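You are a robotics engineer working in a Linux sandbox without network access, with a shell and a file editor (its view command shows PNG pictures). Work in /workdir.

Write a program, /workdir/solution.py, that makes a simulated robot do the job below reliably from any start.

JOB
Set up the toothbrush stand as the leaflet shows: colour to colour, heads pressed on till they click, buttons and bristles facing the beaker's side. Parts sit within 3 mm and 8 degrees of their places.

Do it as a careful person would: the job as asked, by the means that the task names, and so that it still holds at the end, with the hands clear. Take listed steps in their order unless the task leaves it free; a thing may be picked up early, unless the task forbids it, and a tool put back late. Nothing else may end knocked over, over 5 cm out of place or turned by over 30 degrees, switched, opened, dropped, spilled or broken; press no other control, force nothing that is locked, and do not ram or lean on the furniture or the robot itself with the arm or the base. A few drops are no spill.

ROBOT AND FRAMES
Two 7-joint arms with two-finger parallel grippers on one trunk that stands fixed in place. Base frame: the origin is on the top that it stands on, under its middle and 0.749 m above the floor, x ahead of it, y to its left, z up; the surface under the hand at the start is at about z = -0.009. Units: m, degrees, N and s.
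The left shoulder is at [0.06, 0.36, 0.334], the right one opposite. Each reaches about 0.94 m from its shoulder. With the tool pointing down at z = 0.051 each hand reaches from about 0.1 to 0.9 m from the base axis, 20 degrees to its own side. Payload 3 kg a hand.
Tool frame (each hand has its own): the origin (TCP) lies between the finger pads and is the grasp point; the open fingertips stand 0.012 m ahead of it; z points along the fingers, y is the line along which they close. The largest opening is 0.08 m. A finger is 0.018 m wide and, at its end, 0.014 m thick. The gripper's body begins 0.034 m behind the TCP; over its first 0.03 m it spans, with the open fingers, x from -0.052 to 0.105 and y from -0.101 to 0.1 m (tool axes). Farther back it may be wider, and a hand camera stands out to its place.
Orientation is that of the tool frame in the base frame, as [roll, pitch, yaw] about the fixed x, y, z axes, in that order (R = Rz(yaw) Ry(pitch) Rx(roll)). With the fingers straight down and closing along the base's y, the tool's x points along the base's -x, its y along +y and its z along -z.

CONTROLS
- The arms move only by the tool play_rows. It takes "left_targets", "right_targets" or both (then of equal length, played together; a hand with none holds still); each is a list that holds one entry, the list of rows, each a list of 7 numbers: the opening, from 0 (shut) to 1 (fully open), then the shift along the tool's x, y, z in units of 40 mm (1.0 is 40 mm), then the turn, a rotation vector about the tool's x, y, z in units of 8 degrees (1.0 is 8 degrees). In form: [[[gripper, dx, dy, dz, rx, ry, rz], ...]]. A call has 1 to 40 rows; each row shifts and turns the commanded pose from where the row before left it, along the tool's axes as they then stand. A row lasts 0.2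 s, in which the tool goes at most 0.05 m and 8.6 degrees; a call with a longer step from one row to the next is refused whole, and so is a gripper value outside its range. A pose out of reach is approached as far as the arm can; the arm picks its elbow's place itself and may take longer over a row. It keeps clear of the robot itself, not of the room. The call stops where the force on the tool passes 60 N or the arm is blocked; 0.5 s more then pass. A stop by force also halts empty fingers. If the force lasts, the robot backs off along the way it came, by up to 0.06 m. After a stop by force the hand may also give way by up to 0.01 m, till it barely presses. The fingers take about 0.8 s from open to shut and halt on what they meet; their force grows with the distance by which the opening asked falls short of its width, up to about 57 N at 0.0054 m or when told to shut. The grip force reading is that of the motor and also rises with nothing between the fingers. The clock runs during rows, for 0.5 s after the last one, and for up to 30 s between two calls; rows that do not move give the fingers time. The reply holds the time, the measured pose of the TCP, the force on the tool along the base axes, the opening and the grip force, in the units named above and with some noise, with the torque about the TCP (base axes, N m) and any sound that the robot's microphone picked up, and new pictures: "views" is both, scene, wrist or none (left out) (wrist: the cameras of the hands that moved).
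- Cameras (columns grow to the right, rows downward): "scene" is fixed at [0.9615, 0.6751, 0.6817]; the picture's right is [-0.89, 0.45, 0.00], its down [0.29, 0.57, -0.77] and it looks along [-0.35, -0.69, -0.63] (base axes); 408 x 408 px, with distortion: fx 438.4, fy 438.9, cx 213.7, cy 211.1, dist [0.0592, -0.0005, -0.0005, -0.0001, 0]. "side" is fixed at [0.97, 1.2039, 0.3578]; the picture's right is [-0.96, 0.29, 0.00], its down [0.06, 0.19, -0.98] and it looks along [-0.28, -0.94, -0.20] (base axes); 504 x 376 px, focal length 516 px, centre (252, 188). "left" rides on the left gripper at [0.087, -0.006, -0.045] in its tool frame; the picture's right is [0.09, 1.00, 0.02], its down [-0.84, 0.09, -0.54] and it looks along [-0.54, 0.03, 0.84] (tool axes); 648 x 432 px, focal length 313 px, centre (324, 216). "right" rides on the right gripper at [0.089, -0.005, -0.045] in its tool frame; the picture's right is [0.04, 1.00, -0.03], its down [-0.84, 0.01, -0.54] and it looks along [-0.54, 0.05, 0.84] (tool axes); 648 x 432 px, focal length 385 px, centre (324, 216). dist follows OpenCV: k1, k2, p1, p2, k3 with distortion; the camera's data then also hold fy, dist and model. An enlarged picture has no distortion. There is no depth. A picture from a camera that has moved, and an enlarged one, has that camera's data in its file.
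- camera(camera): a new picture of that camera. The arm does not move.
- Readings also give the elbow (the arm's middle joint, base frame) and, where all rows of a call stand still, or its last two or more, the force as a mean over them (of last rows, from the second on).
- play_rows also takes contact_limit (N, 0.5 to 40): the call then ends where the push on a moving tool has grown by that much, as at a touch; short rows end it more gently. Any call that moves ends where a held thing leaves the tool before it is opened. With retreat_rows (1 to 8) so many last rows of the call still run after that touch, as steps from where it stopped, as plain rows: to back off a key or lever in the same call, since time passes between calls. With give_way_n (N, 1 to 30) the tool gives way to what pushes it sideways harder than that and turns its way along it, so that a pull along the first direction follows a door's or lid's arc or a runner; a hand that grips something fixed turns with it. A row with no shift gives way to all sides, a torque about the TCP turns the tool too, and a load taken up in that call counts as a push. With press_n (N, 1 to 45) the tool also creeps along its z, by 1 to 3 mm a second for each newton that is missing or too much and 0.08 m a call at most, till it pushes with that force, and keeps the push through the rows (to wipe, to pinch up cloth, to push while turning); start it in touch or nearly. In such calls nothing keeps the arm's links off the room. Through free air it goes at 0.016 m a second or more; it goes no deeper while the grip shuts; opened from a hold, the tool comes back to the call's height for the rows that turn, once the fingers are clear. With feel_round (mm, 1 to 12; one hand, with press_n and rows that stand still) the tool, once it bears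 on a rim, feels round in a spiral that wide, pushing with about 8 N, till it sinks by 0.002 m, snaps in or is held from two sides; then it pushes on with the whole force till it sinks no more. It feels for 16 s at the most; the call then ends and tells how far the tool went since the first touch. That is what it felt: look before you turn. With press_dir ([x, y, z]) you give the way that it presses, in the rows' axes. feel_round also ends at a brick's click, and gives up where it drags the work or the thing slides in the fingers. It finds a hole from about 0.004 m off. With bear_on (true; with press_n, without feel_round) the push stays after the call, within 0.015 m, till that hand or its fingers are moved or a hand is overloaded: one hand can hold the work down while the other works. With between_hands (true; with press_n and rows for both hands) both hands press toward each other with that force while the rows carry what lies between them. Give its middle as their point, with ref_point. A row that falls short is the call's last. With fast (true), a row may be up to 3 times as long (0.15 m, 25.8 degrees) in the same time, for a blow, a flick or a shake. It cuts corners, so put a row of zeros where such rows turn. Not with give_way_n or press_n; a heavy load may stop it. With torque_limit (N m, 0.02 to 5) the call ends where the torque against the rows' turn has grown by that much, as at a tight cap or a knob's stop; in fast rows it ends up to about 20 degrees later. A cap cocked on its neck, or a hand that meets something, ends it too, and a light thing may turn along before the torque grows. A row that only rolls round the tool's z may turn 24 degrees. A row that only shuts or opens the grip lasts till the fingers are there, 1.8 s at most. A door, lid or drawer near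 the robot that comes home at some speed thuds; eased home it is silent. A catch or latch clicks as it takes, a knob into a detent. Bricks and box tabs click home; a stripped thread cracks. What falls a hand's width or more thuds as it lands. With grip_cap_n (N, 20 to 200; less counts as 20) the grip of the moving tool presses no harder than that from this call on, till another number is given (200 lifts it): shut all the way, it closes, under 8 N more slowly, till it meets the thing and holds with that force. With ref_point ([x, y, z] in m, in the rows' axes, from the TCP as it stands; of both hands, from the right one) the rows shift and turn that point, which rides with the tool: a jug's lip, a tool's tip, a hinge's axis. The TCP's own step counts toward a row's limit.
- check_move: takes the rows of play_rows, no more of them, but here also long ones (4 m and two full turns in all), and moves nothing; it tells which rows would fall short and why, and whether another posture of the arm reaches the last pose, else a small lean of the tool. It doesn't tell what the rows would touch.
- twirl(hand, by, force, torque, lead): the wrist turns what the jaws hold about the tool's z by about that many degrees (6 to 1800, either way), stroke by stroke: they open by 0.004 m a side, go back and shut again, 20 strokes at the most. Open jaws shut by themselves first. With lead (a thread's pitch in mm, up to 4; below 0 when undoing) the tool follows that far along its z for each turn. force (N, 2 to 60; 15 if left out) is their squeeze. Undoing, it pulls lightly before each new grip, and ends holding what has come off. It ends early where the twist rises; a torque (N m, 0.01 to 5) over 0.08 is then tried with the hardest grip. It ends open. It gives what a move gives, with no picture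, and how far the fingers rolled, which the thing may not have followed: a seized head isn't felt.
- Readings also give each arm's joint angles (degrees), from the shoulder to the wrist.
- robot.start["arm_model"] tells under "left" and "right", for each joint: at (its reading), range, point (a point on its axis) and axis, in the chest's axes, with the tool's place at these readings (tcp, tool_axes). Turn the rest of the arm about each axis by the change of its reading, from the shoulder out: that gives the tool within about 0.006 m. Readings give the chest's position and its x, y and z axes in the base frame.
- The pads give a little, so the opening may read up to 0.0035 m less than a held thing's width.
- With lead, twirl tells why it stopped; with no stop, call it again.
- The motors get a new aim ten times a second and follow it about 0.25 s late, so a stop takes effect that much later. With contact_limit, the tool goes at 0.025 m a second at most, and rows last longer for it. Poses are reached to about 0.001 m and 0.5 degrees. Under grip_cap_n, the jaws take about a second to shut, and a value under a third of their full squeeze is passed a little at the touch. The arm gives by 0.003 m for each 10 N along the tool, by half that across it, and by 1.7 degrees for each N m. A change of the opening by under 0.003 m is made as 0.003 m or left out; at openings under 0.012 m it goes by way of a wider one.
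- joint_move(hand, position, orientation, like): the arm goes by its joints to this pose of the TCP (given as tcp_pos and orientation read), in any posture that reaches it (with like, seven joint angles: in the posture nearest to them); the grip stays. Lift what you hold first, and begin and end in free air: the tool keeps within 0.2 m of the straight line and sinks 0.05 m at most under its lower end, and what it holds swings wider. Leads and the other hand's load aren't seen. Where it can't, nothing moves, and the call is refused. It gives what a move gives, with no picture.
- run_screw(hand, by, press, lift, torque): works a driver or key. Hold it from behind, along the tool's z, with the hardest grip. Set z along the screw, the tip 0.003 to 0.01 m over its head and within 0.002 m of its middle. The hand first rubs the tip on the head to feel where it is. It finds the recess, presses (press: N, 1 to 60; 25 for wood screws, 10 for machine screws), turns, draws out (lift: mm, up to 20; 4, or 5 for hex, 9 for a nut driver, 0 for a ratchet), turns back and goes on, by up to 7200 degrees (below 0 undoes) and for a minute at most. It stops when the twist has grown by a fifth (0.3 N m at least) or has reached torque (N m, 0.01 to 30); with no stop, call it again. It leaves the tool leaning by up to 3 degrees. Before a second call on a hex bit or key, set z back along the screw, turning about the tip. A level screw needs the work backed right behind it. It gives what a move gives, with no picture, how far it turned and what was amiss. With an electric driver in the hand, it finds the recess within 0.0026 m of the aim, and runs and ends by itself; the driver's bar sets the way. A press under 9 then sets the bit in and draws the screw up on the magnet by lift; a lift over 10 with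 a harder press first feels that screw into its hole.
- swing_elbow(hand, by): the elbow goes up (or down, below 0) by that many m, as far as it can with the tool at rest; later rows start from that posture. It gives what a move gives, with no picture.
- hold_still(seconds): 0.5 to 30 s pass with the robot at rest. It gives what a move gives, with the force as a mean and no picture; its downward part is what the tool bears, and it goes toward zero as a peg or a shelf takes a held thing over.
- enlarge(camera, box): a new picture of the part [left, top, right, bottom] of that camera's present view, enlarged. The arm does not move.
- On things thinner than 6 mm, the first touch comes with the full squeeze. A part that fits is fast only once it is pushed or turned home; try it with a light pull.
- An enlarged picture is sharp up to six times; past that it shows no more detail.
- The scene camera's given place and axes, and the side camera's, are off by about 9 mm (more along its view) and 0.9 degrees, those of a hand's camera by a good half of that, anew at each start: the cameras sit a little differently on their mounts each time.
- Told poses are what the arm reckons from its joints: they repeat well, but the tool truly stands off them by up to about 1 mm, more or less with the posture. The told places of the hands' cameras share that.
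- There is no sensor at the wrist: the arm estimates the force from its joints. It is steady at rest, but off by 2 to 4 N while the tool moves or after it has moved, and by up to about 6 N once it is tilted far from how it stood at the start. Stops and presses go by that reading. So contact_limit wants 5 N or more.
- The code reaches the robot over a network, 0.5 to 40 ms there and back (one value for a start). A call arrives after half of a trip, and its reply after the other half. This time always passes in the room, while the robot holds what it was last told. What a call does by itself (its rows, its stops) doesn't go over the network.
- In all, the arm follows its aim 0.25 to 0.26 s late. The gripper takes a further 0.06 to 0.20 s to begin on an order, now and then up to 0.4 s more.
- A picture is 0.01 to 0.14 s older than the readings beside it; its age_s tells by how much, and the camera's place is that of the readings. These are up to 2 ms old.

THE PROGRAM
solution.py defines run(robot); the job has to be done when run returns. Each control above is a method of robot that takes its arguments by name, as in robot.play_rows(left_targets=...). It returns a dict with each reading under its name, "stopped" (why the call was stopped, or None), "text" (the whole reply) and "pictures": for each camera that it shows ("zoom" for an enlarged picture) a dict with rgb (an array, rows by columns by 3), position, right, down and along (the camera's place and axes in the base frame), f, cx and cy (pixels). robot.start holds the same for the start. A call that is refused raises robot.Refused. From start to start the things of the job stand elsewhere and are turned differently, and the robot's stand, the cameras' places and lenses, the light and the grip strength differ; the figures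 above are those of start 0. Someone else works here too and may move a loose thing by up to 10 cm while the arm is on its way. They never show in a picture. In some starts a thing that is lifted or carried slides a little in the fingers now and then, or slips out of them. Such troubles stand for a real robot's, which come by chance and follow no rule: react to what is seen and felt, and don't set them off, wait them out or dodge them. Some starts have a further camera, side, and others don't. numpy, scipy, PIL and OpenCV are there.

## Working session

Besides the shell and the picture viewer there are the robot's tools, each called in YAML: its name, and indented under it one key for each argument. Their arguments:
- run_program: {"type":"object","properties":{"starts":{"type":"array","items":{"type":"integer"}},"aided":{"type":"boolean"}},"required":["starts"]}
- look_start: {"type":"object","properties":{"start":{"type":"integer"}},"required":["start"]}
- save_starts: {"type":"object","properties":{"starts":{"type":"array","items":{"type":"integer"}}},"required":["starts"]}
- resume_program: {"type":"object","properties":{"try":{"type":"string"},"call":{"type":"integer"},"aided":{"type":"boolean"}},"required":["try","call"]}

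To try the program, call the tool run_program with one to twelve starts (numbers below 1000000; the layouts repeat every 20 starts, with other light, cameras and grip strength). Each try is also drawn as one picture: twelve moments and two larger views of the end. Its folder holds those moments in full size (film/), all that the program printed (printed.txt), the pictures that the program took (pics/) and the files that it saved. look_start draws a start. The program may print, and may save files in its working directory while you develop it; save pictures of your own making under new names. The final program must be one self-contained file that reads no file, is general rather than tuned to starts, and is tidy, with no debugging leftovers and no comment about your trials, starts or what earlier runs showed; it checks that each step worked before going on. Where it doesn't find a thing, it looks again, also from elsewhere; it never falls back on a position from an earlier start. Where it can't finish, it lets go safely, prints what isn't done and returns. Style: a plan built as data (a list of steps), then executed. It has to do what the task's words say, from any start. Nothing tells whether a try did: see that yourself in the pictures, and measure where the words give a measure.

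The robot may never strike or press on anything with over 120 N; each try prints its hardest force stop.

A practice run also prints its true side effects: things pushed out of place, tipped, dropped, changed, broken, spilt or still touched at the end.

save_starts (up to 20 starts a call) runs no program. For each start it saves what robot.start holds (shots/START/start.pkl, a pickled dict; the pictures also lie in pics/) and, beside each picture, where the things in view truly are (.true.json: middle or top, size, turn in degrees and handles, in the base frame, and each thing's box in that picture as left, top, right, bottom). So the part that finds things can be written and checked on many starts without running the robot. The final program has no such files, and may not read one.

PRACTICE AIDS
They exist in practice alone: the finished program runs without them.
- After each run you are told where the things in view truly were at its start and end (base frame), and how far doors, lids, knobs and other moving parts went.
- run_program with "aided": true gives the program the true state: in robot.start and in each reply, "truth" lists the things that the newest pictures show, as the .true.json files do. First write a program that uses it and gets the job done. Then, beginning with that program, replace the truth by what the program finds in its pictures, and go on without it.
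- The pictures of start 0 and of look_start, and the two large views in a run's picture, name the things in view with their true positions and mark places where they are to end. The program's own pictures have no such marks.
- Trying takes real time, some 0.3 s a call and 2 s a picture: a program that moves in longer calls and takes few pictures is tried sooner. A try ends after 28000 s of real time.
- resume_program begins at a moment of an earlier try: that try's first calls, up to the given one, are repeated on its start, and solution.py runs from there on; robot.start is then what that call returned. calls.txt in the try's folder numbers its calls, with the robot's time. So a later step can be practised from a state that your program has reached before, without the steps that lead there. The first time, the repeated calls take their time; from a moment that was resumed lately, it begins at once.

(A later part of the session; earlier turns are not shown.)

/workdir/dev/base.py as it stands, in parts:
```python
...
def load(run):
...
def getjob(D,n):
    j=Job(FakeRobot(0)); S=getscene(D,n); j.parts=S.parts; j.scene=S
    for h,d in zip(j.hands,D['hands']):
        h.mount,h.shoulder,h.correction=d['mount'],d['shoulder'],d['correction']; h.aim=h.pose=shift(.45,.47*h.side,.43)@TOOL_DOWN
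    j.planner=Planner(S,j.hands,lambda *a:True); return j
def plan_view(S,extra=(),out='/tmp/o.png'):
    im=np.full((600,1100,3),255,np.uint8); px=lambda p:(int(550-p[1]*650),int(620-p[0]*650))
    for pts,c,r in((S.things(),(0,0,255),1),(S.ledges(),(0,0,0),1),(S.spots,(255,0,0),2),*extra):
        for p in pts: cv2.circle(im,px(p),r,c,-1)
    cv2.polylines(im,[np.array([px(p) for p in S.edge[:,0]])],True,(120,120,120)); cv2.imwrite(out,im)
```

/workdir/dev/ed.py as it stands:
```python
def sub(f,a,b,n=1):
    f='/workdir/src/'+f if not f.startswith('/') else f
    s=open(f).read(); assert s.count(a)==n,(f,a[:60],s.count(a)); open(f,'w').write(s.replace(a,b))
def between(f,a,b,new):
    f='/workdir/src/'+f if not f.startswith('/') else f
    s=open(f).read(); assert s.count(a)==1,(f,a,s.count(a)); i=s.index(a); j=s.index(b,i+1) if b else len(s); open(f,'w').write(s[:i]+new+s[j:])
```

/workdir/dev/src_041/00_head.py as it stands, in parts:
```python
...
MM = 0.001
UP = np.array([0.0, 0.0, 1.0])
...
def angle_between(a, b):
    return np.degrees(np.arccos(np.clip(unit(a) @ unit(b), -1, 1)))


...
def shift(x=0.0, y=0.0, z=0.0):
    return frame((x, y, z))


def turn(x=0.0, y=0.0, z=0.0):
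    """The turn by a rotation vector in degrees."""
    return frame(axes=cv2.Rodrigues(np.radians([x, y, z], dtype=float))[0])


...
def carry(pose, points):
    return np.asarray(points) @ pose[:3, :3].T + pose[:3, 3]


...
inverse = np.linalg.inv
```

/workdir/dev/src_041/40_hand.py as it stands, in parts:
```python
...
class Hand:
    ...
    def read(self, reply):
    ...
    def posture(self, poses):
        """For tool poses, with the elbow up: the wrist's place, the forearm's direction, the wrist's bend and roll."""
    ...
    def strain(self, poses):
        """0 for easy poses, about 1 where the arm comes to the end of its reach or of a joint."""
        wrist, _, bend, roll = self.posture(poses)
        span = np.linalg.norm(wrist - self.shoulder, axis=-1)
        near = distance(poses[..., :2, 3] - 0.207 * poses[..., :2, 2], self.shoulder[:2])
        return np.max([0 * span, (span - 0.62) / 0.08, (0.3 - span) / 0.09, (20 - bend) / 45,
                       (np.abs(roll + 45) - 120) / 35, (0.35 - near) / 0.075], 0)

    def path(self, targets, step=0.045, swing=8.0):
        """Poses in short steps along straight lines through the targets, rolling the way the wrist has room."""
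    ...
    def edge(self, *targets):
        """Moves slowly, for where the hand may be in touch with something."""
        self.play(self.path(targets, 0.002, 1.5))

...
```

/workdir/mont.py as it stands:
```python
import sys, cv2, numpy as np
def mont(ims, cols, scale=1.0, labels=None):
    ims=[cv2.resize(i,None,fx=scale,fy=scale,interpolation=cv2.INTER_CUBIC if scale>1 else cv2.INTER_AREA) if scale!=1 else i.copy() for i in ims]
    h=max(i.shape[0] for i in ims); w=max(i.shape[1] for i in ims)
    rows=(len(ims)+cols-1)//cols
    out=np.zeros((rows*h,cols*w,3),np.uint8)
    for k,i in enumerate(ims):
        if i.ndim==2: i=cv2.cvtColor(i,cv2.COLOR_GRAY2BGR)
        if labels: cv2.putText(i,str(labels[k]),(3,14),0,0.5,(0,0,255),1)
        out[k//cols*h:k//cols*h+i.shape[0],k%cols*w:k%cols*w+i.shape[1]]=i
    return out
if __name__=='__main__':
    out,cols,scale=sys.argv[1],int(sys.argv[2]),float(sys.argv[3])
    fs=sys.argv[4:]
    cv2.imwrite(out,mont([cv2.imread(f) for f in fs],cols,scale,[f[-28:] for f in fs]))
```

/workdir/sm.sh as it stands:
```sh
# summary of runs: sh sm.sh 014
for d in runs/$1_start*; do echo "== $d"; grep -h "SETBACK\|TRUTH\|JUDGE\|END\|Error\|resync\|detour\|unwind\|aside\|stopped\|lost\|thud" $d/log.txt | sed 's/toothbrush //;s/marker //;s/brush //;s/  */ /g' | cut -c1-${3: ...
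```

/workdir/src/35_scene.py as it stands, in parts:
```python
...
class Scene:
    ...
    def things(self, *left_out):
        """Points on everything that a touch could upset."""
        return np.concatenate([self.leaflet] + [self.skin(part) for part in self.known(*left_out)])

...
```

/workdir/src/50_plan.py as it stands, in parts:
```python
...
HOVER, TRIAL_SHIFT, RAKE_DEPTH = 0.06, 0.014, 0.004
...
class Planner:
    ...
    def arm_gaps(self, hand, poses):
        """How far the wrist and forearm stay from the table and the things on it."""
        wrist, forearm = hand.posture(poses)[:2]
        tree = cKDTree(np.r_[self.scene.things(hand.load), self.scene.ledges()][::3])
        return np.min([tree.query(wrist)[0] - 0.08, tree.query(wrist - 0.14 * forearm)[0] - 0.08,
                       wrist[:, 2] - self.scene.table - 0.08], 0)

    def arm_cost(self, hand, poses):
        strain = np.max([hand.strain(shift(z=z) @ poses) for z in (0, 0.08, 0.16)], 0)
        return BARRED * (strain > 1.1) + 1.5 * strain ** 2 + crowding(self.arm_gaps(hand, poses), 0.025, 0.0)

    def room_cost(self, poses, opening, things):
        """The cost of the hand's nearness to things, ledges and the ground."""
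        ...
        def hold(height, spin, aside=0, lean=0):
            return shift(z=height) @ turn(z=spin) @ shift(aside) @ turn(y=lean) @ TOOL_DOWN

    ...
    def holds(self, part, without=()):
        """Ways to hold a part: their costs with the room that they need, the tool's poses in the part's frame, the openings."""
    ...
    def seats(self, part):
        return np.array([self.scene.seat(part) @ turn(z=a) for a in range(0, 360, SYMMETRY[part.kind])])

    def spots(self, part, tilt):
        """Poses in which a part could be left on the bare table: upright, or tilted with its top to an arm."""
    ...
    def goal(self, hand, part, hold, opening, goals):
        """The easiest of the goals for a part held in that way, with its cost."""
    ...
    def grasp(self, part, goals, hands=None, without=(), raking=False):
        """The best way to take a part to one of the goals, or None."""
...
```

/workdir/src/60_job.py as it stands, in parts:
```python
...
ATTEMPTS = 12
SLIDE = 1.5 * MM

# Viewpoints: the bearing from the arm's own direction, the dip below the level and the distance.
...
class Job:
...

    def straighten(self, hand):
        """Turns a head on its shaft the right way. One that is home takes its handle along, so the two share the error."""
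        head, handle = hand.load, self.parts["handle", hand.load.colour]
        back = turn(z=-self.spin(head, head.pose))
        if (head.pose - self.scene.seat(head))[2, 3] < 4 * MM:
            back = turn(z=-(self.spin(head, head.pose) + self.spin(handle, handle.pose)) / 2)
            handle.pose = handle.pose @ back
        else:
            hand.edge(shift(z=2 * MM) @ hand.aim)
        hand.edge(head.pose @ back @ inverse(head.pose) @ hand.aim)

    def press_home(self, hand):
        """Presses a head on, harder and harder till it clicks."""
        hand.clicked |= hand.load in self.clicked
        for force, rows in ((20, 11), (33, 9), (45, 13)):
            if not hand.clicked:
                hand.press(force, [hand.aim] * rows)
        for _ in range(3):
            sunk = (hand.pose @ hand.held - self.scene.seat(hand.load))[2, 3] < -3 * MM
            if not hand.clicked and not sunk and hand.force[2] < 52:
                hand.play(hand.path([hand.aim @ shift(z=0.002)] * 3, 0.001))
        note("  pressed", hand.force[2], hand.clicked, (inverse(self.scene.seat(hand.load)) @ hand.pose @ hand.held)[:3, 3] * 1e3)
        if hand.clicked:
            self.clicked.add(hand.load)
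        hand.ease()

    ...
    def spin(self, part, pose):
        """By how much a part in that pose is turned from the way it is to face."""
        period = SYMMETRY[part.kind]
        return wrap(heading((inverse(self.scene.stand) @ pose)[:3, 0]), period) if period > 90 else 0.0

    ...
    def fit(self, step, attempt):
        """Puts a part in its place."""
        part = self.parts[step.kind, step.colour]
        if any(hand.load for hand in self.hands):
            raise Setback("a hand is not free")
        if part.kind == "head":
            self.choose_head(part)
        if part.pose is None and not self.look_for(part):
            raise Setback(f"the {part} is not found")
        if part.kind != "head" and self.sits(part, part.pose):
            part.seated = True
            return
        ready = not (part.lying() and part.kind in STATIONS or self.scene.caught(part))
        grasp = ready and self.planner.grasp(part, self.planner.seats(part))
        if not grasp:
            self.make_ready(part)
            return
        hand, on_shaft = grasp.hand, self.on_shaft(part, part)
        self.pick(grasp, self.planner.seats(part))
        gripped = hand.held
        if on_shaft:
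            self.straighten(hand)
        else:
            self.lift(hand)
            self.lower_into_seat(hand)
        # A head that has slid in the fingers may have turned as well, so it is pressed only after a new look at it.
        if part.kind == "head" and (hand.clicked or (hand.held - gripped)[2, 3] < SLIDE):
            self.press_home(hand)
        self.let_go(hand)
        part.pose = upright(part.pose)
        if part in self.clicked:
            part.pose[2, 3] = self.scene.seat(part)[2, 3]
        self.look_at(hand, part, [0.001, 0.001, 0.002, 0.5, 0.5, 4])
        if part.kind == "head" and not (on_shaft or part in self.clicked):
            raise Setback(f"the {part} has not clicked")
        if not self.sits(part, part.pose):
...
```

```bash
cd /workdir && sh sm.sh 042 60 135 | awk '/== runs\/042_start244/,/== runs\/042_start246/'; sh sm.sh 042 70 135 | awk '/== runs\/042_start255/,0'; sh sm.sh 042 70 200 | awk '/== runs\/042_start248/,/== runs\/042_start253/'
```

```text
== runs/042_start244
[25 p7] stopped stopped in row 11 (left hand): the force on the tool changed by as much as was asked; the commanded pose now lies on th
[257 p59] TRUTH in hand [ 1.1 0.2 -0.2] yaw 12 tilt 0
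 TRUTH off by 56: head [0.383, -0.107, 0.244] 103.0 15
[262 p60] SETBACK the head (teal) is not where it was
[269 p61] TRUTH moved head [0.383, -0.107, 0.244] 103.0 -> [0.474, 0.234, 0.094] -132.0 15
 TRUTH off by 56: head [0.474, 0.234, 0.094] -132.0 15
[274 p61] SETBACK something is in the way of the head (teal)
 TRUTH off by 53: head [0.481, 0.229, 0.038] 139.0 1
[281 p62] TRUTH moved head [0.474, 0.234, 0.094] -132.0 -> [0.475, 0.276, 0.111] 158.0 14
 TRUTH off by 73: head [0.475, 0.276, 0.111] 158.0 14
[283 p62] resync [ -5.2 0.3 -13.1] [-0.2 -0.9 0.1] [ 11.8 5.1 -0.8 152.8 0.2 21.2 -9.6]
[284 p62] resync [ -4.6 0.4 -12.6] [ 0.1 -1.3 -0. ] [ 11.4 5.1 -0.5 153.1 1. 20.5 -10.3]
[285 p62] stopped stopped in row 2 (left hand): the force on the tool passed its limit at 66 N (the readings are from after the stop); 
[285 p62] SETBACK the left arm stopped in row 2 (left hand): the force on the tool passed its limit at 66 N (the readings are from afte
[292 p63] TRUTH moved head [0.471, 0.281, 0.038] 70.0 -> [0.496, 0.269, 0.009] 7.0 91
[292 p63] TRUTH moved head [0.475, 0.335, 0.038] 163.0 -> [0.439, 0.244, 0.009] -49.0 91
[292 p63] TRUTH moved head [0.475, 0.276, 0.111] 158.0 -> [0.484, 0.304, 0.01] 174.0 93
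 TRUTH off by 40: head [0.496, 0.269, 0.009] 7.0 91
 TRUTH off by 56: head [0.439, 0.244, 0.009] -49.0 91
 TRUTH off by 38: head [0.484, 0.304, 0.01] 174.0 93
[292 p63] SETBACK the head (teal) is not where it was
[298 p64] SETBACK the head (teal) is not where it was
[328 p75] TRUTH in hand [ 0.1 -0. -0.1] yaw 15 tilt 0
 TRUTH off by 4: head [0.375, -0.111, 0.19] 106.0 5
[333 p76] SETBACK the head (teal) is not where it was
[334 p76] setting aside head (teal)
[337 p77] SETBACK there is no room to take the head (teal)
[339 p77] setting aside head (teal)
[342 p78] SETBACK there is no room to take the head (teal)
[344 p78] setting aside head (teal)
[359 p81] TRUTH in hand [-1.2 -0.7 2. ] yaw -13 tilt 91
[378 p87] setting aside head (teal)
 TRUTH off by 5: head [0.531, 0.068, 0.005] -54.0 91
[389 p89] TRUTH in hand [-3.9 0.7 2.8] yaw -13 tilt 91
 TRUTH off by 6: head [0.529, 0.068, 0.045] -60.0 91
[413 p96] setting aside head (orange)
[423 p97] stopped stopped in row 19 (left hand): the arm was blocked; the commanded pose is now the measured one
[423 p97] SETBACK the left arm stopped in row 19 (left hand): the arm was blocked; the commanded pose is now the measured one
[428 p98] TRUTH in hand [-2.9 -0.8 1.1] yaw 179 tilt 93
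 TRUTH off by 4: head [0.588, -0.05, 0.047] 119.0 93
[433 p98] setting aside head (teal)
[433 p98] detour [-108.1 -46.8 147.1 104.4 -7.4 29.1 -94. ]
[435 p98] unwind [-133.7 44.9 133.8 130.1 -30.8 85.4 12.7]
[439 p99] TRUTH moved head [0.375, -0.111, 0.19] 106.0 -> [0.369, -0.113, 0.189] -40.0 6
 TRUTH off by 303: head [0.369, -0.113, 0.189] -40.0 6
 TRUTH off by 137: head [0.589, -0.05, 0.006] 119.0 93
[447 p100] TRUTH in hand [-3. -1.4 2.8] yaw 7 tilt 91
 TRUTH off by 5: head [0.558, -0.049, 0.046] -51.0 91
[457 p101] TRUTH moved head [0.589, -0.05, 0.006] 119.0 -> [0.559, -0.05, 0.005] -55.0 91
[473 p108] setting aside head (teal)
 TRUTH off by 7: head [0.559, -0.05, 0.005] -55.0 91
[484 p110] TRUTH in hand [-2.4 0.7 2.1] yaw -5 tilt 90
[503 p116] setting aside head (teal)
[506 p117] SETBACK there is no room to take the head (teal)
[508 p117] setting aside head (orange)
[529 p121] TRUTH in hand [-1.7 1.2 2.6] yaw -11 tilt 91
[550 p129] setting aside head (orange)
[558 p130] resync [3. 6.6 0.5] [-1.1 -0.1 -0.6] [-102.2 -35.6 139.1 128.3 23.3 21. -121.3]
[559 p130] SETBACK something is in the way of the head (orange)
[564 p130] setting aside head (purple)
[771 p181] ABORT END
[771 p181] JUDGE [353.6 131. ] ['head (teal) [-2.7 -4.1 14.2] y131 t6', 'head (orange) [ -1.6 -64.2 14.2] y131 t6', 'head (purple) [ -0
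[771 p181] END cpu 159 rss 377 ['head (teal)', 'head (orange)', 'head (purple)', 'head (yellow)', 'beaker', 'tube']
== runs/042_start246
== runs/042_start255
[25 p7] stopped stopped in row 10 (left hand): the force on the tool changed by as much as was asked; the commanded pose now lies on th
[177 p49] unwind [-138.7 41.9 136.6 130.8 -27.7 83.1 9.7]
[234 p58] setting aside head (orange)
[253 p61] setting aside tube
[270 p64] setting aside head (teal)
[289 p67] setting aside head (purple)
[308 p70] setting aside head (yellow)
[327 p73] setting aside ring (purple)
[349 p75] TRUTH moved ring [0.669, 0.217, 0.009] 113.0 -> [0.666, 0.218, 0.012] 114.0 1
[360 p79] setting aside ring (purple)
[380 p81] TRUTH in hand [0.7 0.4 1. ] yaw -0 tilt 3
[380 p81] TRUTH moved head tray [0.525, 0.219, 0.007] 69.0 -> [0.524, 0.215, 0.007] 71.0 0
[440 p92] SETBACK the head (teal) has not clicked
[457 p94] TRUTH moved head [0.408, -0.151, 0.191] 91.0 -> [0.407, -0.152, 0.178] 92.0 1
[476 p96] TRUTH in hand [ 0.6 0.4 -0.1] yaw 21 tilt 0
[481 p97] SETBACK the head (orange) has not clicked
[484 p97] unwind [-132.8 45.6 133.4 130.1 -31.5 85.8 13.4]
[506 p99] TRUTH moved head [0.405, -0.092, 0.191] 113.0 -> [0.406, -0.091, 0.178] 93.0 1
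[522 p101] TRUTH in hand [ 1.6 -0.6 -0.1] yaw -12 tilt 0
[527 p102] SETBACK the head (purple) has not clicked
[548 p104] TRUTH moved head [0.403, -0.03, 0.19] 80.0 -> [0.402, -0.03, 0.178] 92.0 1
[563 p106] TRUTH in hand [-0.8 0.8 2.9] yaw 27 tilt 3
[568 p107] TRUTH moved ring [0.399, 0.03, 0.136] -76.0 -> [0.402, 0.037, 0.196] -75.0 2
[568 p107] TRUTH moved handle [0.399, 0.03, 0.085] 94.0 -> [0.401, 0.035, 0.145] 93.0 2
 TRUTH off by 59: handle [0.401, 0.035, 0.145] 93.0 2
 TRUTH off by 60: ring [0.402, 0.037, 0.196] -75.0 2
 TRUTH off by 60: head [0.403, 0.039, 0.251] 119.0 0
[568 p107] SETBACK the head (yellow) is not where it was
[571 p108] TRUTH moved ring [0.402, 0.037, 0.196] -75.0 -> [0.46, -0.105, 0.273] 58.0 2
[571 p108] TRUTH moved head [0.403, 0.039, 0.251] 119.0 -> [0.462, -0.106, 0.328] -107.0 5
[571 p108] TRUTH moved handle [0.401, 0.035, 0.145] 93.0 -> [0.459, -0.105, 0.222] -134.0 2
[574 p109] TRUTH moved ring [0.46, -0.105, 0.273] 58.0 -> [0.545, 0.001, 0.273] 113.0 1
[574 p109] TRUTH moved head [0.462, -0.106, 0.328] -107.0 -> [0.547, 0.002, 0.328] -52.0 5
[574 p109] TRUTH moved handle [0.459, -0.105, 0.222] -134.0 -> [0.545, 0.001, 0.221] -79.0 1
[577 p110] TRUTH moved ring [0.545, 0.001, 0.273] 113.0 -> [0.29, 0.127, 0.273] -97.0 1
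[577 p110] TRUTH moved head [0.547, 0.002, 0.328] -52.0 -> [0.288, 0.127, 0.328] 98.0 5
[577 p110] TRUTH moved handle [0.545, 0.001, 0.221] -79.0 -> [0.29, 0.126, 0.221] 71.0 1
[579 p110] heard thud
[580 p111] TRUTH moved ring [0.29, 0.127, 0.273] -97.0 -> [0.478, -0.134, 0.021] -26.0 180
[580 p111] TRUTH moved head [0.288, 0.127, 0.328] 98.0 -> [0.465, 0.099, 0.349] 23.0 7
[580 p111] TRUTH moved handle [0.29, 0.126, 0.221] 71.0 -> [0.447, 0.045, 0.041] 76.0 90
[585 p112] TRUTH moved head [0.465, 0.099, 0.349] 23.0 -> [0.452, 0.507, 0.412] 112.0 2
[601 p118] TRUTH moved head [0.452, 0.507, 0.412] 112.0 -> [0.584, 0.244, 0.328] -41.0 5
[604 p119] TRUTH moved head [0.584, 0.244, 0.328] -41.0 -> [0.445, 0.389, 0.328] 44.0 5
[607 p120] TRUTH moved head [0.445, 0.389, 0.328] 44.0 -> [0.326, 0.211, 0.344] 164.0 4
[610 p121] TRUTH moved head [0.326, 0.211, 0.344] 164.0 -> [0.358, 0.299, 0.349] 119.0 7
[616 p123] TRUTH moved head [0.358, 0.299, 0.349] 119.0 -> [0.452, 0.507, 0.412] 112.0 3
[627 p128] SETBACK the head (yellow) is not found
 TRUTH off by 66: handle [0.447, 0.045, 0.041] 76.0 90
 TRUTH off by 136: ring [0.478, -0.134, 0.021] -26.0 180
 TRUTH off by 588: head [0.452, 0.507, 0.412] 112.0 3
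[632 p129] TRUTH moved head [0.452, 0.507, 0.412] 112.0 -> [0.504, -0.076, 0.327] -87.0 5
[635 p130] TRUTH moved head [0.504, -0.076, 0.327] -87.0 -> [0.515, 0.124, 0.327] -2.0 5
[638 p131] TRUTH moved head [0.515, 0.124, 0.327] -2.0 -> [0.252, 0.044, 0.327] 133.0 5
[641 p132] TRUTH moved head [0.252, 0.044, 0.327] 133.0 -> [0.389, 0.125, 0.349] 73.0 8
[647 p134] TRUTH moved head [0.389, 0.125, 0.349] 73.0 -> [0.452, 0.507, 0.412] 112.0 3
[662 p139] TRUTH moved head [0.452, 0.507, 0.412] 112.0 -> [0.549, 0.147, 0.327] -81.0 5
[665 p140] TRUTH moved head [0.549, 0.147, 0.327] -81.0 -> [0.538, 0.348, 0.327] 4.0 5
[668 p141] TRUTH moved head [0.538, 0.348, 0.327] 4.0 -> [0.322, 0.23, 0.343] 155.0 4
[671 p142] TRUTH moved head [0.322, 0.23, 0.343] 155.0 -> [0.413, 0.334, 0.349] 79.0 7
[679 p146] TRUTH moved head [0.413, 0.334, 0.349] 79.0 -> [0.452, 0.508, 0.412] 112.0 3
[690 p151] SETBACK the head (yellow) is not found
[695 p152] TRUTH moved head [0.452, 0.508, 0.412] 112.0 -> [0.45, -0.11, 0.327] -112.0 5
[698 p153] TRUTH moved head [0.45, -0.11, 0.327] -112.0 -> [0.549, 0.028, 0.327] -42.0 5
[701 p154] TRUTH moved head [0.549, 0.028, 0.327] -42.0 -> [0.273, 0.106, 0.328] 108.0 5
[704 p155] TRUTH moved head [0.273, 0.106, 0.328] 108.0 -> [0.453, 0.111, 0.349] 33.0 7
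[711 p158] TRUTH moved head [0.453, 0.111, 0.349] 33.0 -> [0.451, 0.507, 0.412] 112.0 3
[727 p164] TRUTH moved head [0.451, 0.507, 0.412] 112.0 -> [0.58, 0.27, 0.328] -30.0 5
[730 p165] TRUTH moved head [0.58, 0.27, 0.328] -30.0 -> [0.458, 0.388, 0.328] 40.0 5
[733 p166] TRUTH moved head [0.458, 0.388, 0.328] 40.0 -> [0.295, 0.188, 0.328] 160.0 5
[788 p181] ABORT END
[788 p181] JUDGE [427.8 90. ] ['handle (orange) [ 0.7 -0.3 -0.1] y16 t0', 'handle (purple) [-0.2 0.2 -0.1] y9 t0', 'handle (yellow) [ 4
[788 p181] END cpu 108 rss 377 ['head (yellow)', 'beaker', 'tube']
== runs/042_start248
[25 p7] stopped stopped in row 10 (left hand): the force on the tool changed by as much as was asked; the commanded pose now lies on the row's line, as far along as the tool got
[205 p50] stopped stopped in row 29 (right hand): the arm was blocked (forearm on something outside); the commanded pose is now the measured one
[205 p50] SETBACK the right arm stopped in row 29 (right hand): the arm was blocked (forearm on something outside); the commanded pose is now the measured one
[213 p51] resync [ 5.5 0.8 -1.5] [0.2 0.2 0.1] [ 39.3 64. 40.3 77.5 -89.5 50.6 -82.6]
[218 p52] resync [-5.6 0.9 3.2] [-0.2 -0.2 -0.5] [ 42.9 70.1 43.7 64.2 -74.1 62.1 -85.2]
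[228 p54] TRUTH moved leaflet [0.224, -0.009, 0.126] 84.0 -> [0.215, -0.003, 0.126] 88.0 0
[235 p55] unwind [-134.6 44.6 134.4 130.3 -30.2 85.1 12.3]
[271 p60] TRUTH in hand [-0.1 0.2 0.2] yaw -9 tilt 1
[276 p61] SETBACK the head (teal) has not clicked
[312 p65] TRUTH in hand [ 1.1 -0. -0. ] yaw 5 tilt 0
[317 p66] SETBACK the head (orange) has not clicked
[336 p68] TRUTH moved head [0.449, 0.082, 0.157] 70.0 -> [0.449, 0.082, 0.154] 68.0 0
[352 p70] TRUTH in hand [ 0.7 0.3 -0.1] yaw -17 tilt 0
[357 p71] SETBACK the head (purple) has not clicked
[375 p73] TRUTH moved head [0.472, 0.131, 0.162] 48.0 -> [0.472, 0.131, 0.154] 65.0 0
[388 p75] TRUTH in hand [ 1. -0.1 -0.4] yaw 10 tilt 0
[393 p76] SETBACK the head (yellow) has not clicked
[409 p78] TRUTH moved head [0.495, 0.18, 0.158] 75.0 -> [0.495, 0.181, 0.154] 65.0 0
[456 p86] JUDGE [ 1. 17.] ['handle (purple) [-0.5 0.5 -0.4] y17 t0', 'handle (yellow) [ 0.5 0.1 -0.4] y9 t0']
[456 p86] END cpu 37 rss 380 []
== runs/042_start253
```

```bash
cd /workdir && cat > /tmp/e.py <<'E'
exec(open('/workdir/dev/ed.py').read())
between('60_job.py','    def straighten(self','    def press_home','''    def straighten(self, hand):
        """Turns a held head, and with it the handle that it is on, till both face the right way equally well."""
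        head, handle = hand.load, self.parts["handle", hand.load.colour]
        back = turn(z=-(self.spin(head, head.pose) + self.spin(handle, handle.pose)) / 2)
        hand.edge(head.pose @ back @ inverse(head.pose) @ hand.aim)
        handle.pose = handle.pose @ back

''')
sub('60_job.py','        gripped = hand.held\n','')
sub('60_job.py','''        # A head that has slid in the fingers may have turned as well, so it is pressed only after a new look at it.
        if part.kind == "head" and (hand.clicked or (hand.held - gripped)[2, 3] < SLIDE):
''','''        if part.kind == "head":
''')
sub('60_job.py','SLIDE = 1.5 * MM\n','')
E
python3 /tmp/e.py; bash lg.sh 042_start248 196 236 | grep -v "panel\|sits\|  handle"; bash lg.sh 042_start244 334 413 | grep -v "panel\|sits\|tray\|closer\|^\S* \S* head"
```

```text
[197 p49] lowered [-0.2 0.2 -1. ] [ 0.6 -1.9 1. ]
[200 p50] look ring (teal) 1.00 0.92 [-0.5 -0.8 0.1] [-0. -0. -0.]
[200 p50] STEP fit ring orange 0 303.3 237.5
[205 p50] stopped stopped in row 29 (right hand): the arm was blocked (forearm on something outside); the commanded pose is now the measured
[205 p50] SETBACK the right arm stopped in row 29 (right hand): the arm was blocked (forearm on something outside); the commanded pose is no
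[206 p50] STEP fit ring orange 1 310.1 318.8
[210 p51] look ring (orange) 1.00 1.13 [-0.9 0.4 0.8] [-0.2 0.2 -0. ]
[213 p51] resync [ 5.5 0.8 -1.5] [0.2 0.2 0.1] [ 39.3 64. 40.3 77.5 -89.5 50.6 -82.6]
[215 p52] look ring (orange) 1.00 1.36 [-1.8 -0.5 -0.2] [ 1.3 -2.9 -0. ]
[218 p52] resync [-5.6 0.9 3.2] [-0.2 -0.2 -0.5] [ 42.9 70.1 43.7 64.2 -74.1 62.1 -85.2]
[220 p53] look ring (orange) 1.00 1.36 [-0.2 0.4 0.5] [ 0.2 -0.5 -0. ]
[221 p53] pick ring (orange) right 7.3 [426.5 357.7 14.4] lean 24 turn 3 open 26.3
[224 p53] gripped 17.5 of 19.3 0.0 
[228 p54] TRUTH moved leaflet [0.224, -0.009, 0.126] 84.0 -> [0.215, -0.003, 0.126] 88.0 0
[228 p54] in hand 0.95 [-0.2 0.2 -0.3] [-0.2 1.2 -0. ] w 17.5
[228 p54] handle 0.86 [-0.7 -0.3 0.6]
[230 p54] lowered [-0.4 0.7 -0.7] [-1.7 0.4 0. ]
[233 p55] look ring (orange) 1.00 0.88 [-0.1 -0.4 0.7] [0.1 0. 0. ]
[233 p55] STEP fit ring purple 0 310.1 359.3
[235 p55] unwind [-134.6 44.6 134.4 130.3 -30.2 85.1 12.3]
[334 p76] setting aside head (teal)
[337 p77] look head (teal) 0.71 0.68 [0.6 1.2 1.5] [ 0.6 2. -3. ]
[337 p77] SETBACK there is no room to take the head (teal)
[338 p77] STEP fit head teal 7 481.0 366.1
[339 p77] setting aside head (teal)
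[342 p78] look head (teal) 0.75 0.79 [ 0.1 -0.9 -3.4] [-1.2 1.2 -4.7]
[342 p78] SETBACK there is no room to take the head (teal)
[343 p78] STEP fit head teal 8 485.9 366.1
[344 p78] setting aside head (teal)
[347 p79] look head (teal) 0.68 0.80 [ 0.7 -0.2 -4.6] [-0.2 -1.4 6.8]
[351 p80] look head (teal) 0.66 0.91 [-1. -1.5 -3.1] [-0.2 -0.6 1.7]
[352 p80] pick head (teal) left 4.8 [456. 263.9 18.3] lean 26 turn 162 open 19.0
[355 p80] gripped 14.3 of 15.3 0.0 
[359 p81] TRUTH in hand [-1.2 -0.7 2. ] yaw -13 tilt 91
[359 p81] in hand 0.58 [-0.8 -0.2 1.7] [-1.5 -2.8 0. ] w 14.3
[375 p85] follow stand 0.87 [ 1.2 -0.8 0. ] [-0. 0. -0.1]
[377 p87] STEP fit head teal 8.5 542.1 366.1
[378 p87] setting aside head (teal)
[381 p88] look head (teal) 0.68 0.73 [-0.6 -0.6 -2. ] [-0.2 2. -1. ]
 TRUTH off by 5: brush head [0.531, 0.068, 0.005] -54.0 91
[382 p88] pick head (teal) left 0.2 [544.7 83.2 14.6] lean 25 turn 162 open 22.2
[385 p88] gripped 14.1 of 15.2 0.0 
[389 p89] TRUTH in hand [-3.9 0.7 2.8] yaw -13 tilt 91
[389 p89] in hand 0.87 [-2.8 -0. 2.5] [-0.5 -0.2 -0. ] w 14.1
 TRUTH off by 6: brush head [0.529, 0.068, 0.045] -60.0 91
[405 p93] follow stand 0.90 [ 1.1 -0.6 0. ] [-0. 0. -0.1]
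[408 p96] STEP fit head teal 9.0 589.7 366.1
[413 p96] setting aside head (orange)
```

```bash
cd /workdir && cat >> dev/base.py <<'E'
def arm_points(name,joints,n=0):
    st=pickle.load(open(f'/workdir/shots/{n}/start.pkl','rb')); m=st['arm_model'][name]; T=shift(*st['chest position']); out=[]
    for at,p,ax,q in zip(m['at'],m['point'],m['axis'],joints):
        out.append(carry(T,p)); T=T@shift(*p)@turn(*np.array(ax)*(q-at))@shift(*-np.array(p))
    return np.array(out+[carry(T,m['tcp'])])
E
cat > /tmp/a.py <<'E'
exec(open('dev/base.py').read())
D=load('042_start248'); j=getjob(D,51); S=j.scene; P=j.planner
for q,n in(([39.3,64,40.3,77.5,-89.5,50.6,-82.6],52),([42.9,70.1,43.7,64.2,-74.1,62.1,-85.2],53)):
    print(arm_points('right',q)[[0,3,4,6,7]]); v=[v for v in D['views'] if v['n']==n][0]; print(j.hands[1].posture(v['pose']))
print(S.leaflet[S.leaflet[:,2]>.26][[0,-1]])
r=S.parts['ring','orange']
for h in j.hands:
    g=P.grasp(r,P.seats(r),[h]); print(h.name,g and g.cost)
E
python3 /tmp/a.py; grep -h " pick " runs/0[234]*/log.txt | sed 's/[][]/ /g' | awk '{for(i=1;i<=NF;i++) if($i=="left"||$i=="right"){s=($i=="left")?1:-1; if(s*$(i+3)<-100) print $4,$i,$(i+1),$(i+2),$(i+3),$(i+6)}}' | sort | uniq | head -40; grep -h "blocked\|moved leaflet" runs/*/log.txt | cut -c1-140
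```

```text
[[ 0.06 -0.36  0.33]
 [ 0.27 -0.12  0.42]
 [ 0.33  0.23  0.24]
 [ 0.35  0.33  0.15]
 [ 0.4   0.35  0.07]]
(array([0.32, 0.22, 0.23]), array([ 0.28,  0.64, -0.71]), array(30.31), np.float64(-90.58440830247156))
[[ 0.06 -0.36  0.33]
 [ 0.25 -0.1   0.39]
 [ 0.33  0.26  0.26]
 [ 0.36  0.35  0.16]
 [ 0.4   0.35  0.06]]
(array([0.31, 0.26, 0.25]), array([ 0.3 ,  0.74, -0.6 ]), array(45.53), np.float64(-97.59856491279348))
handle left 1.3 464.4 -173.2 0
handle left 1.3 465.1 -172.6 0
handle left 1.3 465.1 -173. 0
handle left 1.3 465.1 -173.3 0
handle left 1.3 465.2 -172.4 0
handle left 1.4 522.3 -178.1 0
handle left 1.6 520.7 -178.4 0
handle left 1.7 480.9 -233.1 0
head left 0.5 405.8 -150.7 0
head left 0.5 406.2 -150.6 0
head left 0.5 406.4 -151. 0
head left 0.5 406.4 -151.3 0
head right 1.3 275. 208.4 0
head right 1.5 493.7 170.3 0
head right 1.5 494.2 169.9 0
head right 1.6 443.6 274.8 0
head right 1.7 240.5 233.3 0
head right 2.4 551.2 232.3 0
head right 2.4 551.3 232.2 0
head right 5.9 500.3 229.9 15
head right 7.2 503.7 232.4 15
ring left 0.9 558.7 -141.1 0
ring left 1.5 589.6 -105.1 25
ring right 1.6 536.3 142.8 12
ring right 1.8 247.2 304.7 0
ring right 1.8 248.1 304.9 0
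ring right 1.8 536.2 143.3 12
ring right 1.8 536.7 142.4 12
ring right 1.8 537.1 142.3 12
ring right 1.9 536. 143.6 12
ring right 3.1 410.7 294.3 24
ring right 4.0 481.6 178.1 35
ring right 4.5 435.6 364. 35
ring right 7.3 426.5 357.7 24
tube right 1.4 200.4 155.9 0
tube right 1.8 350.2 280. 0
tube right 8.3 502.1 164.6 7
[301 p73]       TRUTH moved leaflet [0.315, -0.288, 0.125] 132.0 -> [0.317, -0.29, 0.125] 133.0 0
[550 p216]       TRUTH moved leaflet [0.172, -0.035, 0.128] 96.0 -> [0.15, -0.047, 0.128] 98.0 0
[324 p72]       TRUTH moved leaflet [0.172, -0.035, 0.128] 96.0 -> [0.169, -0.036, 0.128] 96.0 0
[250 p54] stopped stopped in row 8 (right hand): the arm was blocked (hand on something outside); the commanded pose is now the measured one
[250 p54] SETBACK the right arm stopped in row 8 (right hand): the arm was blocked (hand on something outside); the commanded pose is now th
[507 p97]       TRUTH moved leaflet [0.192, 0.006, 0.132] 99.0 -> [0.179, 0.002, 0.132] 100.0 0
[423 p97] stopped stopped in row 19 (left hand): the arm was blocked; the commanded pose is now the measured one
[423 p97] SETBACK the left arm stopped in row 19 (left hand): the arm was blocked; the commanded pose is now the measured one
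[205 p50] stopped stopped in row 29 (right hand): the arm was blocked (forearm on something outside); the commanded pose is now the measured
[205 p50] SETBACK the right arm stopped in row 29 (right hand): the arm was blocked (forearm on something outside); the commanded pose is no
[228 p54]       TRUTH moved leaflet [0.224, -0.009, 0.126] 84.0 -> [0.215, -0.003, 0.126] 88.0 0Traceback (most recent call last):
  File "/tmp/a.py", line 5, in <module>
    print(S.leaflet[S.leaflet[:,2]>.26][[0,-1]])
          ~~~~~~~~~~~~~~~~~~~~~~~~~~~~~^^^^^^^^
IndexError: index 0 is out of bounds for axis 0 with size 0
```

```bash
cd /workdir && grep -l "moved leaflet" runs/*/log.txt; cat > /tmp/a.py <<'E'
exec(open('dev/base.py').read())
D=load('042_start248'); j=getjob(D,51); S=j.scene; P=j.planner
print(S.leaflet[[0,28,-1]],S.table)
r=S.parts['ring','orange']
for h in j.hands:
    g=P.grasp(r,P.seats(r),[h]); print(h.name,g and g.cost)
g=P.grasp(r,P.seats(r)); h=g.hand; h.opening=g.opening
route=np.array(h.path(P.route(h,r.pose@g.hold@shift(z=-HOVER)))); w,f=h.posture(route)[:2]; tree=cKDTree(S.leaflet)
for i,(p,a,b) in enumerate(zip(route,w,f)):
    if i>15: print(i,p[:3,3],a,[round(tree.query(a-d*b)[0],2) for d in(0,.14,.27,.39)])
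print([t for t in D['start'] if t['name']=='leaflet'])
E
python3 /tmp/a.py; ls runs/042_start248/film; sed -n 200,230p runs/042_start248/calls.txt | tr '\n' ';'
```

```text
runs/015_start111/log.txt
runs/015_start113/log.txt
runs/016_start133/log.txt
runs/016_start135/log.txt
runs/042_start248/log.txt
[[ 0.16 -0.21  0.26]
 [ 0.2   0.2   0.26]
 [ 0.34  0.18 -0.  ]] -0.005965487887162245
left None
right 8.766699029272896
16 [ 0.42 -0.03  0.24] [ 0.31 -0.13  0.42] [0.22, 0.28, 0.37, 0.47]
17 [0.42 0.   0.23] [ 0.32 -0.1   0.4 ] [0.21, 0.27, 0.36, 0.46]
18 [0.42 0.03 0.22] [ 0.32 -0.08  0.39] [0.2, 0.27, 0.35, 0.45]
19 [0.41 0.06 0.2 ] [ 0.33 -0.05  0.38] [0.2, 0.26, 0.35, 0.44]
20 [0.41 0.09 0.19] [ 0.33 -0.02  0.36] [0.19, 0.25, 0.34, 0.43]
21 [0.41 0.13 0.18] [0.33 0.01 0.35] [0.18, 0.24, 0.32, 0.41]
22 [0.41 0.16 0.16] [0.33 0.04 0.34] [0.17, 0.23, 0.31, 0.4]
23 [0.41 0.19 0.15] [0.33 0.07 0.33] [0.16, 0.21, 0.3, 0.38]
24 [0.4  0.22 0.14] [0.33 0.1  0.31] [0.15, 0.2, 0.28, 0.37]
25 [0.4  0.25 0.12] [0.33 0.13 0.3 ] [0.14, 0.18, 0.26, 0.35]
26 [0.4  0.28 0.11] [0.32 0.16 0.28] [0.13, 0.16, 0.24, 0.32]
27 [0.4  0.31 0.1 ] [0.32 0.19 0.27] [0.11, 0.15, 0.22, 0.3]
28 [0.4  0.35 0.08] [0.31 0.22 0.25] [0.1, 0.12, 0.19, 0.27]
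29 [0.4  0.35 0.08] [0.31 0.22 0.25] [0.1, 0.12, 0.19, 0.27]
30 [0.4  0.35 0.06] [0.31 0.22 0.23] [0.09, 0.11, 0.18, 0.26]
[]
00_0s.png
01_28s.png
02_58s.png
03_99s.png
04_133s.png
05_168s.png
06_223s.png
07_287s.png
08_356s.png
09_467s.png
10_581s.png
11_651s.png
200 303.4 s enlarge;201 304.5 s check_move;202 310.1 s play_rows;203 310.1 s check_move;204 310.2 s check_move;205 317.0 s play_rows;206 318.8 s play_rows;207 319.8 s check_move;208 319.9 s check_move;209 326.5 s play_rows;210 326.5 s enlarge;211 327.0 s check_move;212 327.1 s check_move;213 333.9 s play_rows;214 335.0 s play_rows;215 335.0 s enlarge;216 335.5 s check_move;217 335.5 s check_move;218 337.9 s play_rows;219 339.0 s play_rows;220 339.1 s enlarge;221 339.5 s check_move;222 341.1 s play_rows;223 343.6 s play_rows;224 344.8 s play_rows;225 346.5 s play_rows;226 346.6 s check_move;227 350.6 s play_rows;228 350.7 s enlarge;229 352.5 s play_rows;230 355.8 s play_rows;
```

```bash
cd /workdir && cat > /tmp/a.py <<'E'
exec(open('dev/base.py').read())
D=load('042_start244'); j=getjob(D,88); S=j.scene; P=j.planner
r=S.parts['head','teal']; sp=P.spots(r,0); c,h,o=P.holds(r); hand=j.hands[0]
print(len(sp)//12, r.pose[:3,2])
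for i in np.argsort(c)[:40]:
    pose=(r.pose@h[i])[None]; G=sp@h[i]; st=np.max([hand.strain(shift(z=z)@G) for z in(0,.08,.16)],0)
    if P.arm_cost(hand,pose)<100: print(i,'%.1f'%c[i],'z %.0f lean %.0f'%(h[i][2,3]*1e3,angle_between(h[i][:3,2],-UP)),P.arm_cost(hand,pose),'%.1f'%P.goal(hand,r,h[i],o[i],sp)[0],'minstrain %.2f'%st.min(),sp[np.argmin(st)][:2,3],'%.1f %.1f'%(P.arm_cost(hand,G).min(),(P.arm_cost(hand,G)+P.room_cost(G,o[i],S.things(r))).min()))
plan_view(S,[(sp[:,:3,3],(0,160,0),4)])
E
python3 /tmp/a.py
```

```text
203 [-0.75 -0.66  0.03]
34 0.2 z 18 lean 65 [0.] 580.5 minstrain 0.00 [-0.01 -0.2 ] 0.0 580.0
10 0.5 z 11 lean 65 [0.] 775.6 minstrain 0.00 [-0.01 -0.2 ] 0.0 675.1
6 0.6 z 11 lean 55 [0.] 582.7 minstrain 0.00 [-0.01 -0.2 ] 0.0 482.3
38 0.6 z 18 lean 75 [0.] 756.6 minstrain 0.00 [-0.01 -0.2 ] 0.0 755.4
62 0.6 z 25 lean 75 [0.] 654.1 minstrain 0.00 [-0.01 -0.2 ] 0.0 653.6
14 0.9 z 10 lean 75 [0.] 1082.8 minstrain 0.00 [-0.01 -0.2 ] 0.0 865.9
42 1.2 z 18 lean 90 [0.] 1091.4 minstrain 0.00 [-0.01 -0.2 ] 0.0 971.0
40 1.2 z 18 lean 90 [0.] 665.0 minstrain 0.00 [-0.01 -0.2 ] 0.0 260.2
66 1.2 z 25 lean 90 [0.] 971.6 minstrain 0.00 [-0.01 -0.2 ] 0.0 853.0
64 1.2 z 25 lean 90 [0.] 564.4 minstrain 0.00 [-0.01 -0.2 ] 0.0 212.0
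86 1.3 z 46 lean 75 [0.] 410.3 minstrain 0.00 [-0.01 -0.2 ] 0.0 410.0
18 1.5 z 10 lean 90 [0.] 1320.5 minstrain 0.00 [-0.01 -0.2 ] 0.4 1098.1
16 1.5 z 10 lean 90 [0.] 898.6 minstrain 0.00 [-0.01 -0.2 ] 0.3 317.2
35 1.7 z 18 lean 65 [0.] 580.5 minstrain 0.00 [-0.01 -0.2 ] 0.0 580.0
88 1.9 z 46 lean 90 [0.] 375.4 minstrain 0.00 [-0.01 -0.2 ] 0.0 121.7
90 1.9 z 46 lean 90 [0.] 679.9 minstrain 0.00 [-0.01 -0.2 ] 0.0 563.0
11 2.0 z 11 lean 65 [0.] 775.6 minstrain 0.00 [-0.01 -0.2 ] 0.0 675.1
7 2.1 z 11 lean 55 [0.] 582.7 minstrain 0.00 [-0.01 -0.2 ] 0.0 482.3
39 2.1 z 18 lean 75 [0.] 756.6 minstrain 0.00 [-0.01 -0.2 ] 0.0 755.4
63 2.1 z 25 lean 75 [0.] 654.1 minstrain 0.00 [-0.01 -0.2 ] 0.0 653.6
68 2.2 z 25 lean 115 [0.] 2244.7 minstrain 0.00 [-0.01 -0.2 ] 149.2 2028.3
44 2.2 z 18 lean 115 [0.] 2436.5 minstrain 0.00 [-0.01 -0.2 ] 157.7 2215.9
15 2.4 z 10 lean 75 [0.] 1082.8 minstrain 0.00 [-0.01 -0.2 ] 0.0 865.9
20 2.5 z 11 lean 115 [0.] 2587.5 minstrain 0.00 [-0.01 -0.2 ] 166.9 2412.8
65 2.7 z 25 lean 90 [0.] 564.4 minstrain 0.00 [-0.01 -0.2 ] 0.0 212.0
67 2.7 z 25 lean 90 [0.] 971.6 minstrain 0.00 [-0.01 -0.2 ] 0.0 853.0
41 2.7 z 18 lean 90 [0.] 665.0 minstrain 0.00 [-0.01 -0.2 ] 0.0 260.2
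43 2.7 z 18 lean 90 [0.] 1091.4 minstrain 0.00 [-0.01 -0.2 ] 0.0 971.0
87 2.8 z 46 lean 75 [0.] 410.3 minstrain 0.00 [-0.01 -0.2 ] 0.0 410.0
19 3.0 z 10 lean 90 [0.] 1320.5 minstrain 0.00 [-0.01 -0.2 ] 0.4 1098.1
17 3.0 z 10 lean 90 [0.] 898.6 minstrain 0.00 [-0.01 -0.2 ] 0.3 317.2
91 3.4 z 46 lean 90 [0.] 679.9 minstrain 0.00 [-0.01 -0.2 ] 0.0 563.0
89 3.4 z 46 lean 90 [0.] 375.4 minstrain 0.00 [-0.01 -0.2 ] 0.0 121.7
30 3.7 z 18 lean 55 [0.] 405.8 minstrain 0.00 [-0.01 -0.2 ] 0.0 405.5
69 3.7 z 25 lean 115 [0.] 2244.7 minstrain 0.00 [-0.01 -0.2 ] 149.2 2028.3
45 3.7 z 18 lean 115 [0.] 2436.5 minstrain 0.00 [-0.01 -0.2 ] 157.7 2215.9
21 4.0 z 11 lean 115 [0.] 2587.5 minstrain 0.00 [-0.01 -0.2 ] 166.9 2412.8
31 5.2 z 18 lean 55 [0.] 405.8 minstrain 0.00 [-0.01 -0.2 ] 0.0 405.5
92 102.9 z 46 lean 115 [0.] 1981.3 minstrain 0.00 [-0.01 -0.2 ] 128.7 1543.2
93 104.4 z 46 lean 115 [0.] 1981.3 minstrain 0.00 [-0.01 -0.2 ] 128.7 1543.2
```

View /tmp/o.png

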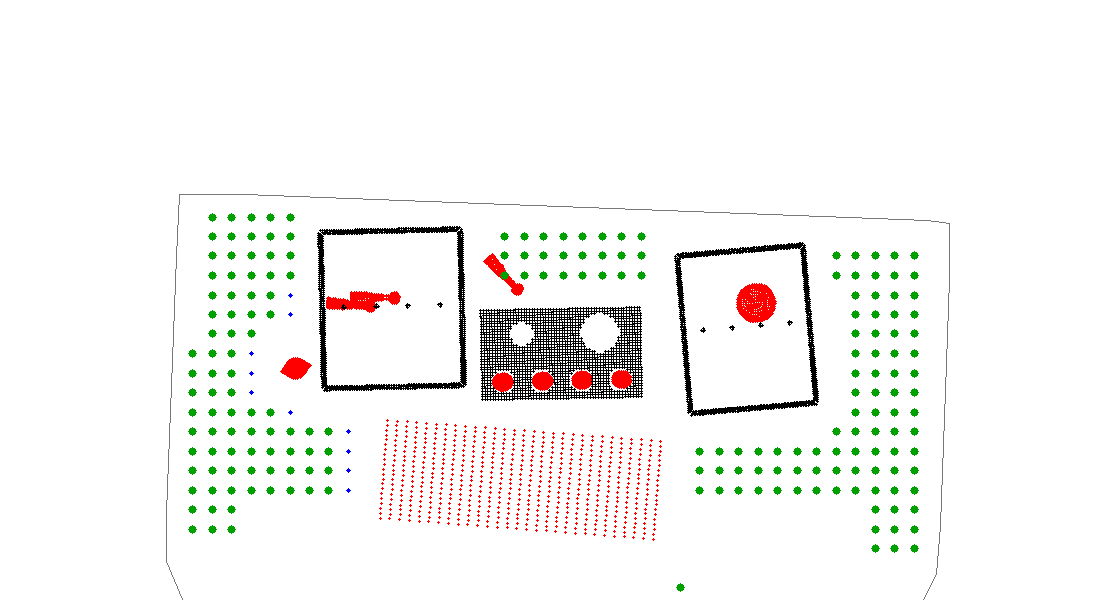

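```bash
cd /workdir && cat > /tmp/a.py <<'E'
exec(open('dev/base.py').read())
D=load('042_start244'); j=getjob(D,88); S=j.scene; P=j.planner
r=S.parts['head','teal']; sp=P.spots(r,0); sp=sp[sp[:,0,3]>.15]; c,h,o=P.holds(r); hand=j.hands[1]
for i in range(0,len(c),2):
    pose=(r.pose@h[i])[None]; G=sp@h[i]; tot=P.arm_cost(hand,G)+P.room_cost(G,o[i],S.things(r))
    if tot.min()<150: print(i,'%.1f'%c[i],'z %.0f lean %.0f'%(h[i][2,3]*1e3,angle_between(h[i][:3,2],-UP)),P.arm_cost(hand,pose),hand.strain(pose),P.arm_gaps(hand,pose),'goal %.1f'%P.goal(hand,r,h[i],o[i],sp)[0],'best %.1f'%tot.min(),sp[np.argmin(tot)][:2,3],(tot<100).sum())
E
python3 /tmp/a.py
```

```text
0 728.3 z 11 lean 45 [254.57] [1.16] [-0.07] goal 206.9 best 106.7 [ 0.17 -0.56] 0
4 474.0 z 11 lean 55 [136.5] [0.83] [-0.05] goal 233.2 best 133.0 [ 0.17 -0.56] 0
24 725.6 z 18 lean 45 [260.17] [1.18] [-0.07] goal 0.4 best 0.3 [ 0.17 -0.56] 548
28 470.9 z 18 lean 55 [142.78] [0.85] [-0.06] goal 113.7 best 113.5 [ 0.17 -0.56] 0
32 448.9 z 18 lean 65 [120.77] [0.51] [-0.03] goal 144.2 best 144.0 [ 0.17 -0.56] 0
48 836.6 z 25 lean 45 [266.1] [1.2] [-0.07] goal 0.2 best 0.0 [ 0.17 -0.56] 651
52 473.8 z 25 lean 55 [149.26] [0.87] [-0.06] goal 2.7 best 2.6 [ 0.17 -0.56] 533
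56 447.5 z 25 lean 65 [121.47] [0.53] [-0.03] goal 121.0 best 120.8 [ 0.17 -0.56] 0
72 867.7 z 46 lean 45 [258.74] [1.26] [-0.07] goal 0.2 best 0.0 [ 0.17 -0.56] 682
74 522.8 z 46 lean 45 [258.74] [1.26] [-0.07] goal 120.0 best 119.8 [ 0.32 -0.56] 0
76 581.9 z 46 lean 55 [162.64] [0.93] [-0.07] goal 0.2 best 0.0 [ 0.17 -0.56] 651
80 448.0 z 46 lean 65 [136.83] [0.59] [-0.05] goal 0.1 best 0.0 [ 0.17 -0.56] 603
84 226.5 z 46 lean 75 [108.79] [0.24] [-0.01] goal 1.9 best 1.8 [ 0.17 -0.56] 495
88 1.9 z 46 lean 90 [0.] [0.] [0.03] goal 121.9 best 121.7 [ 0.17 -0.56] 0
```

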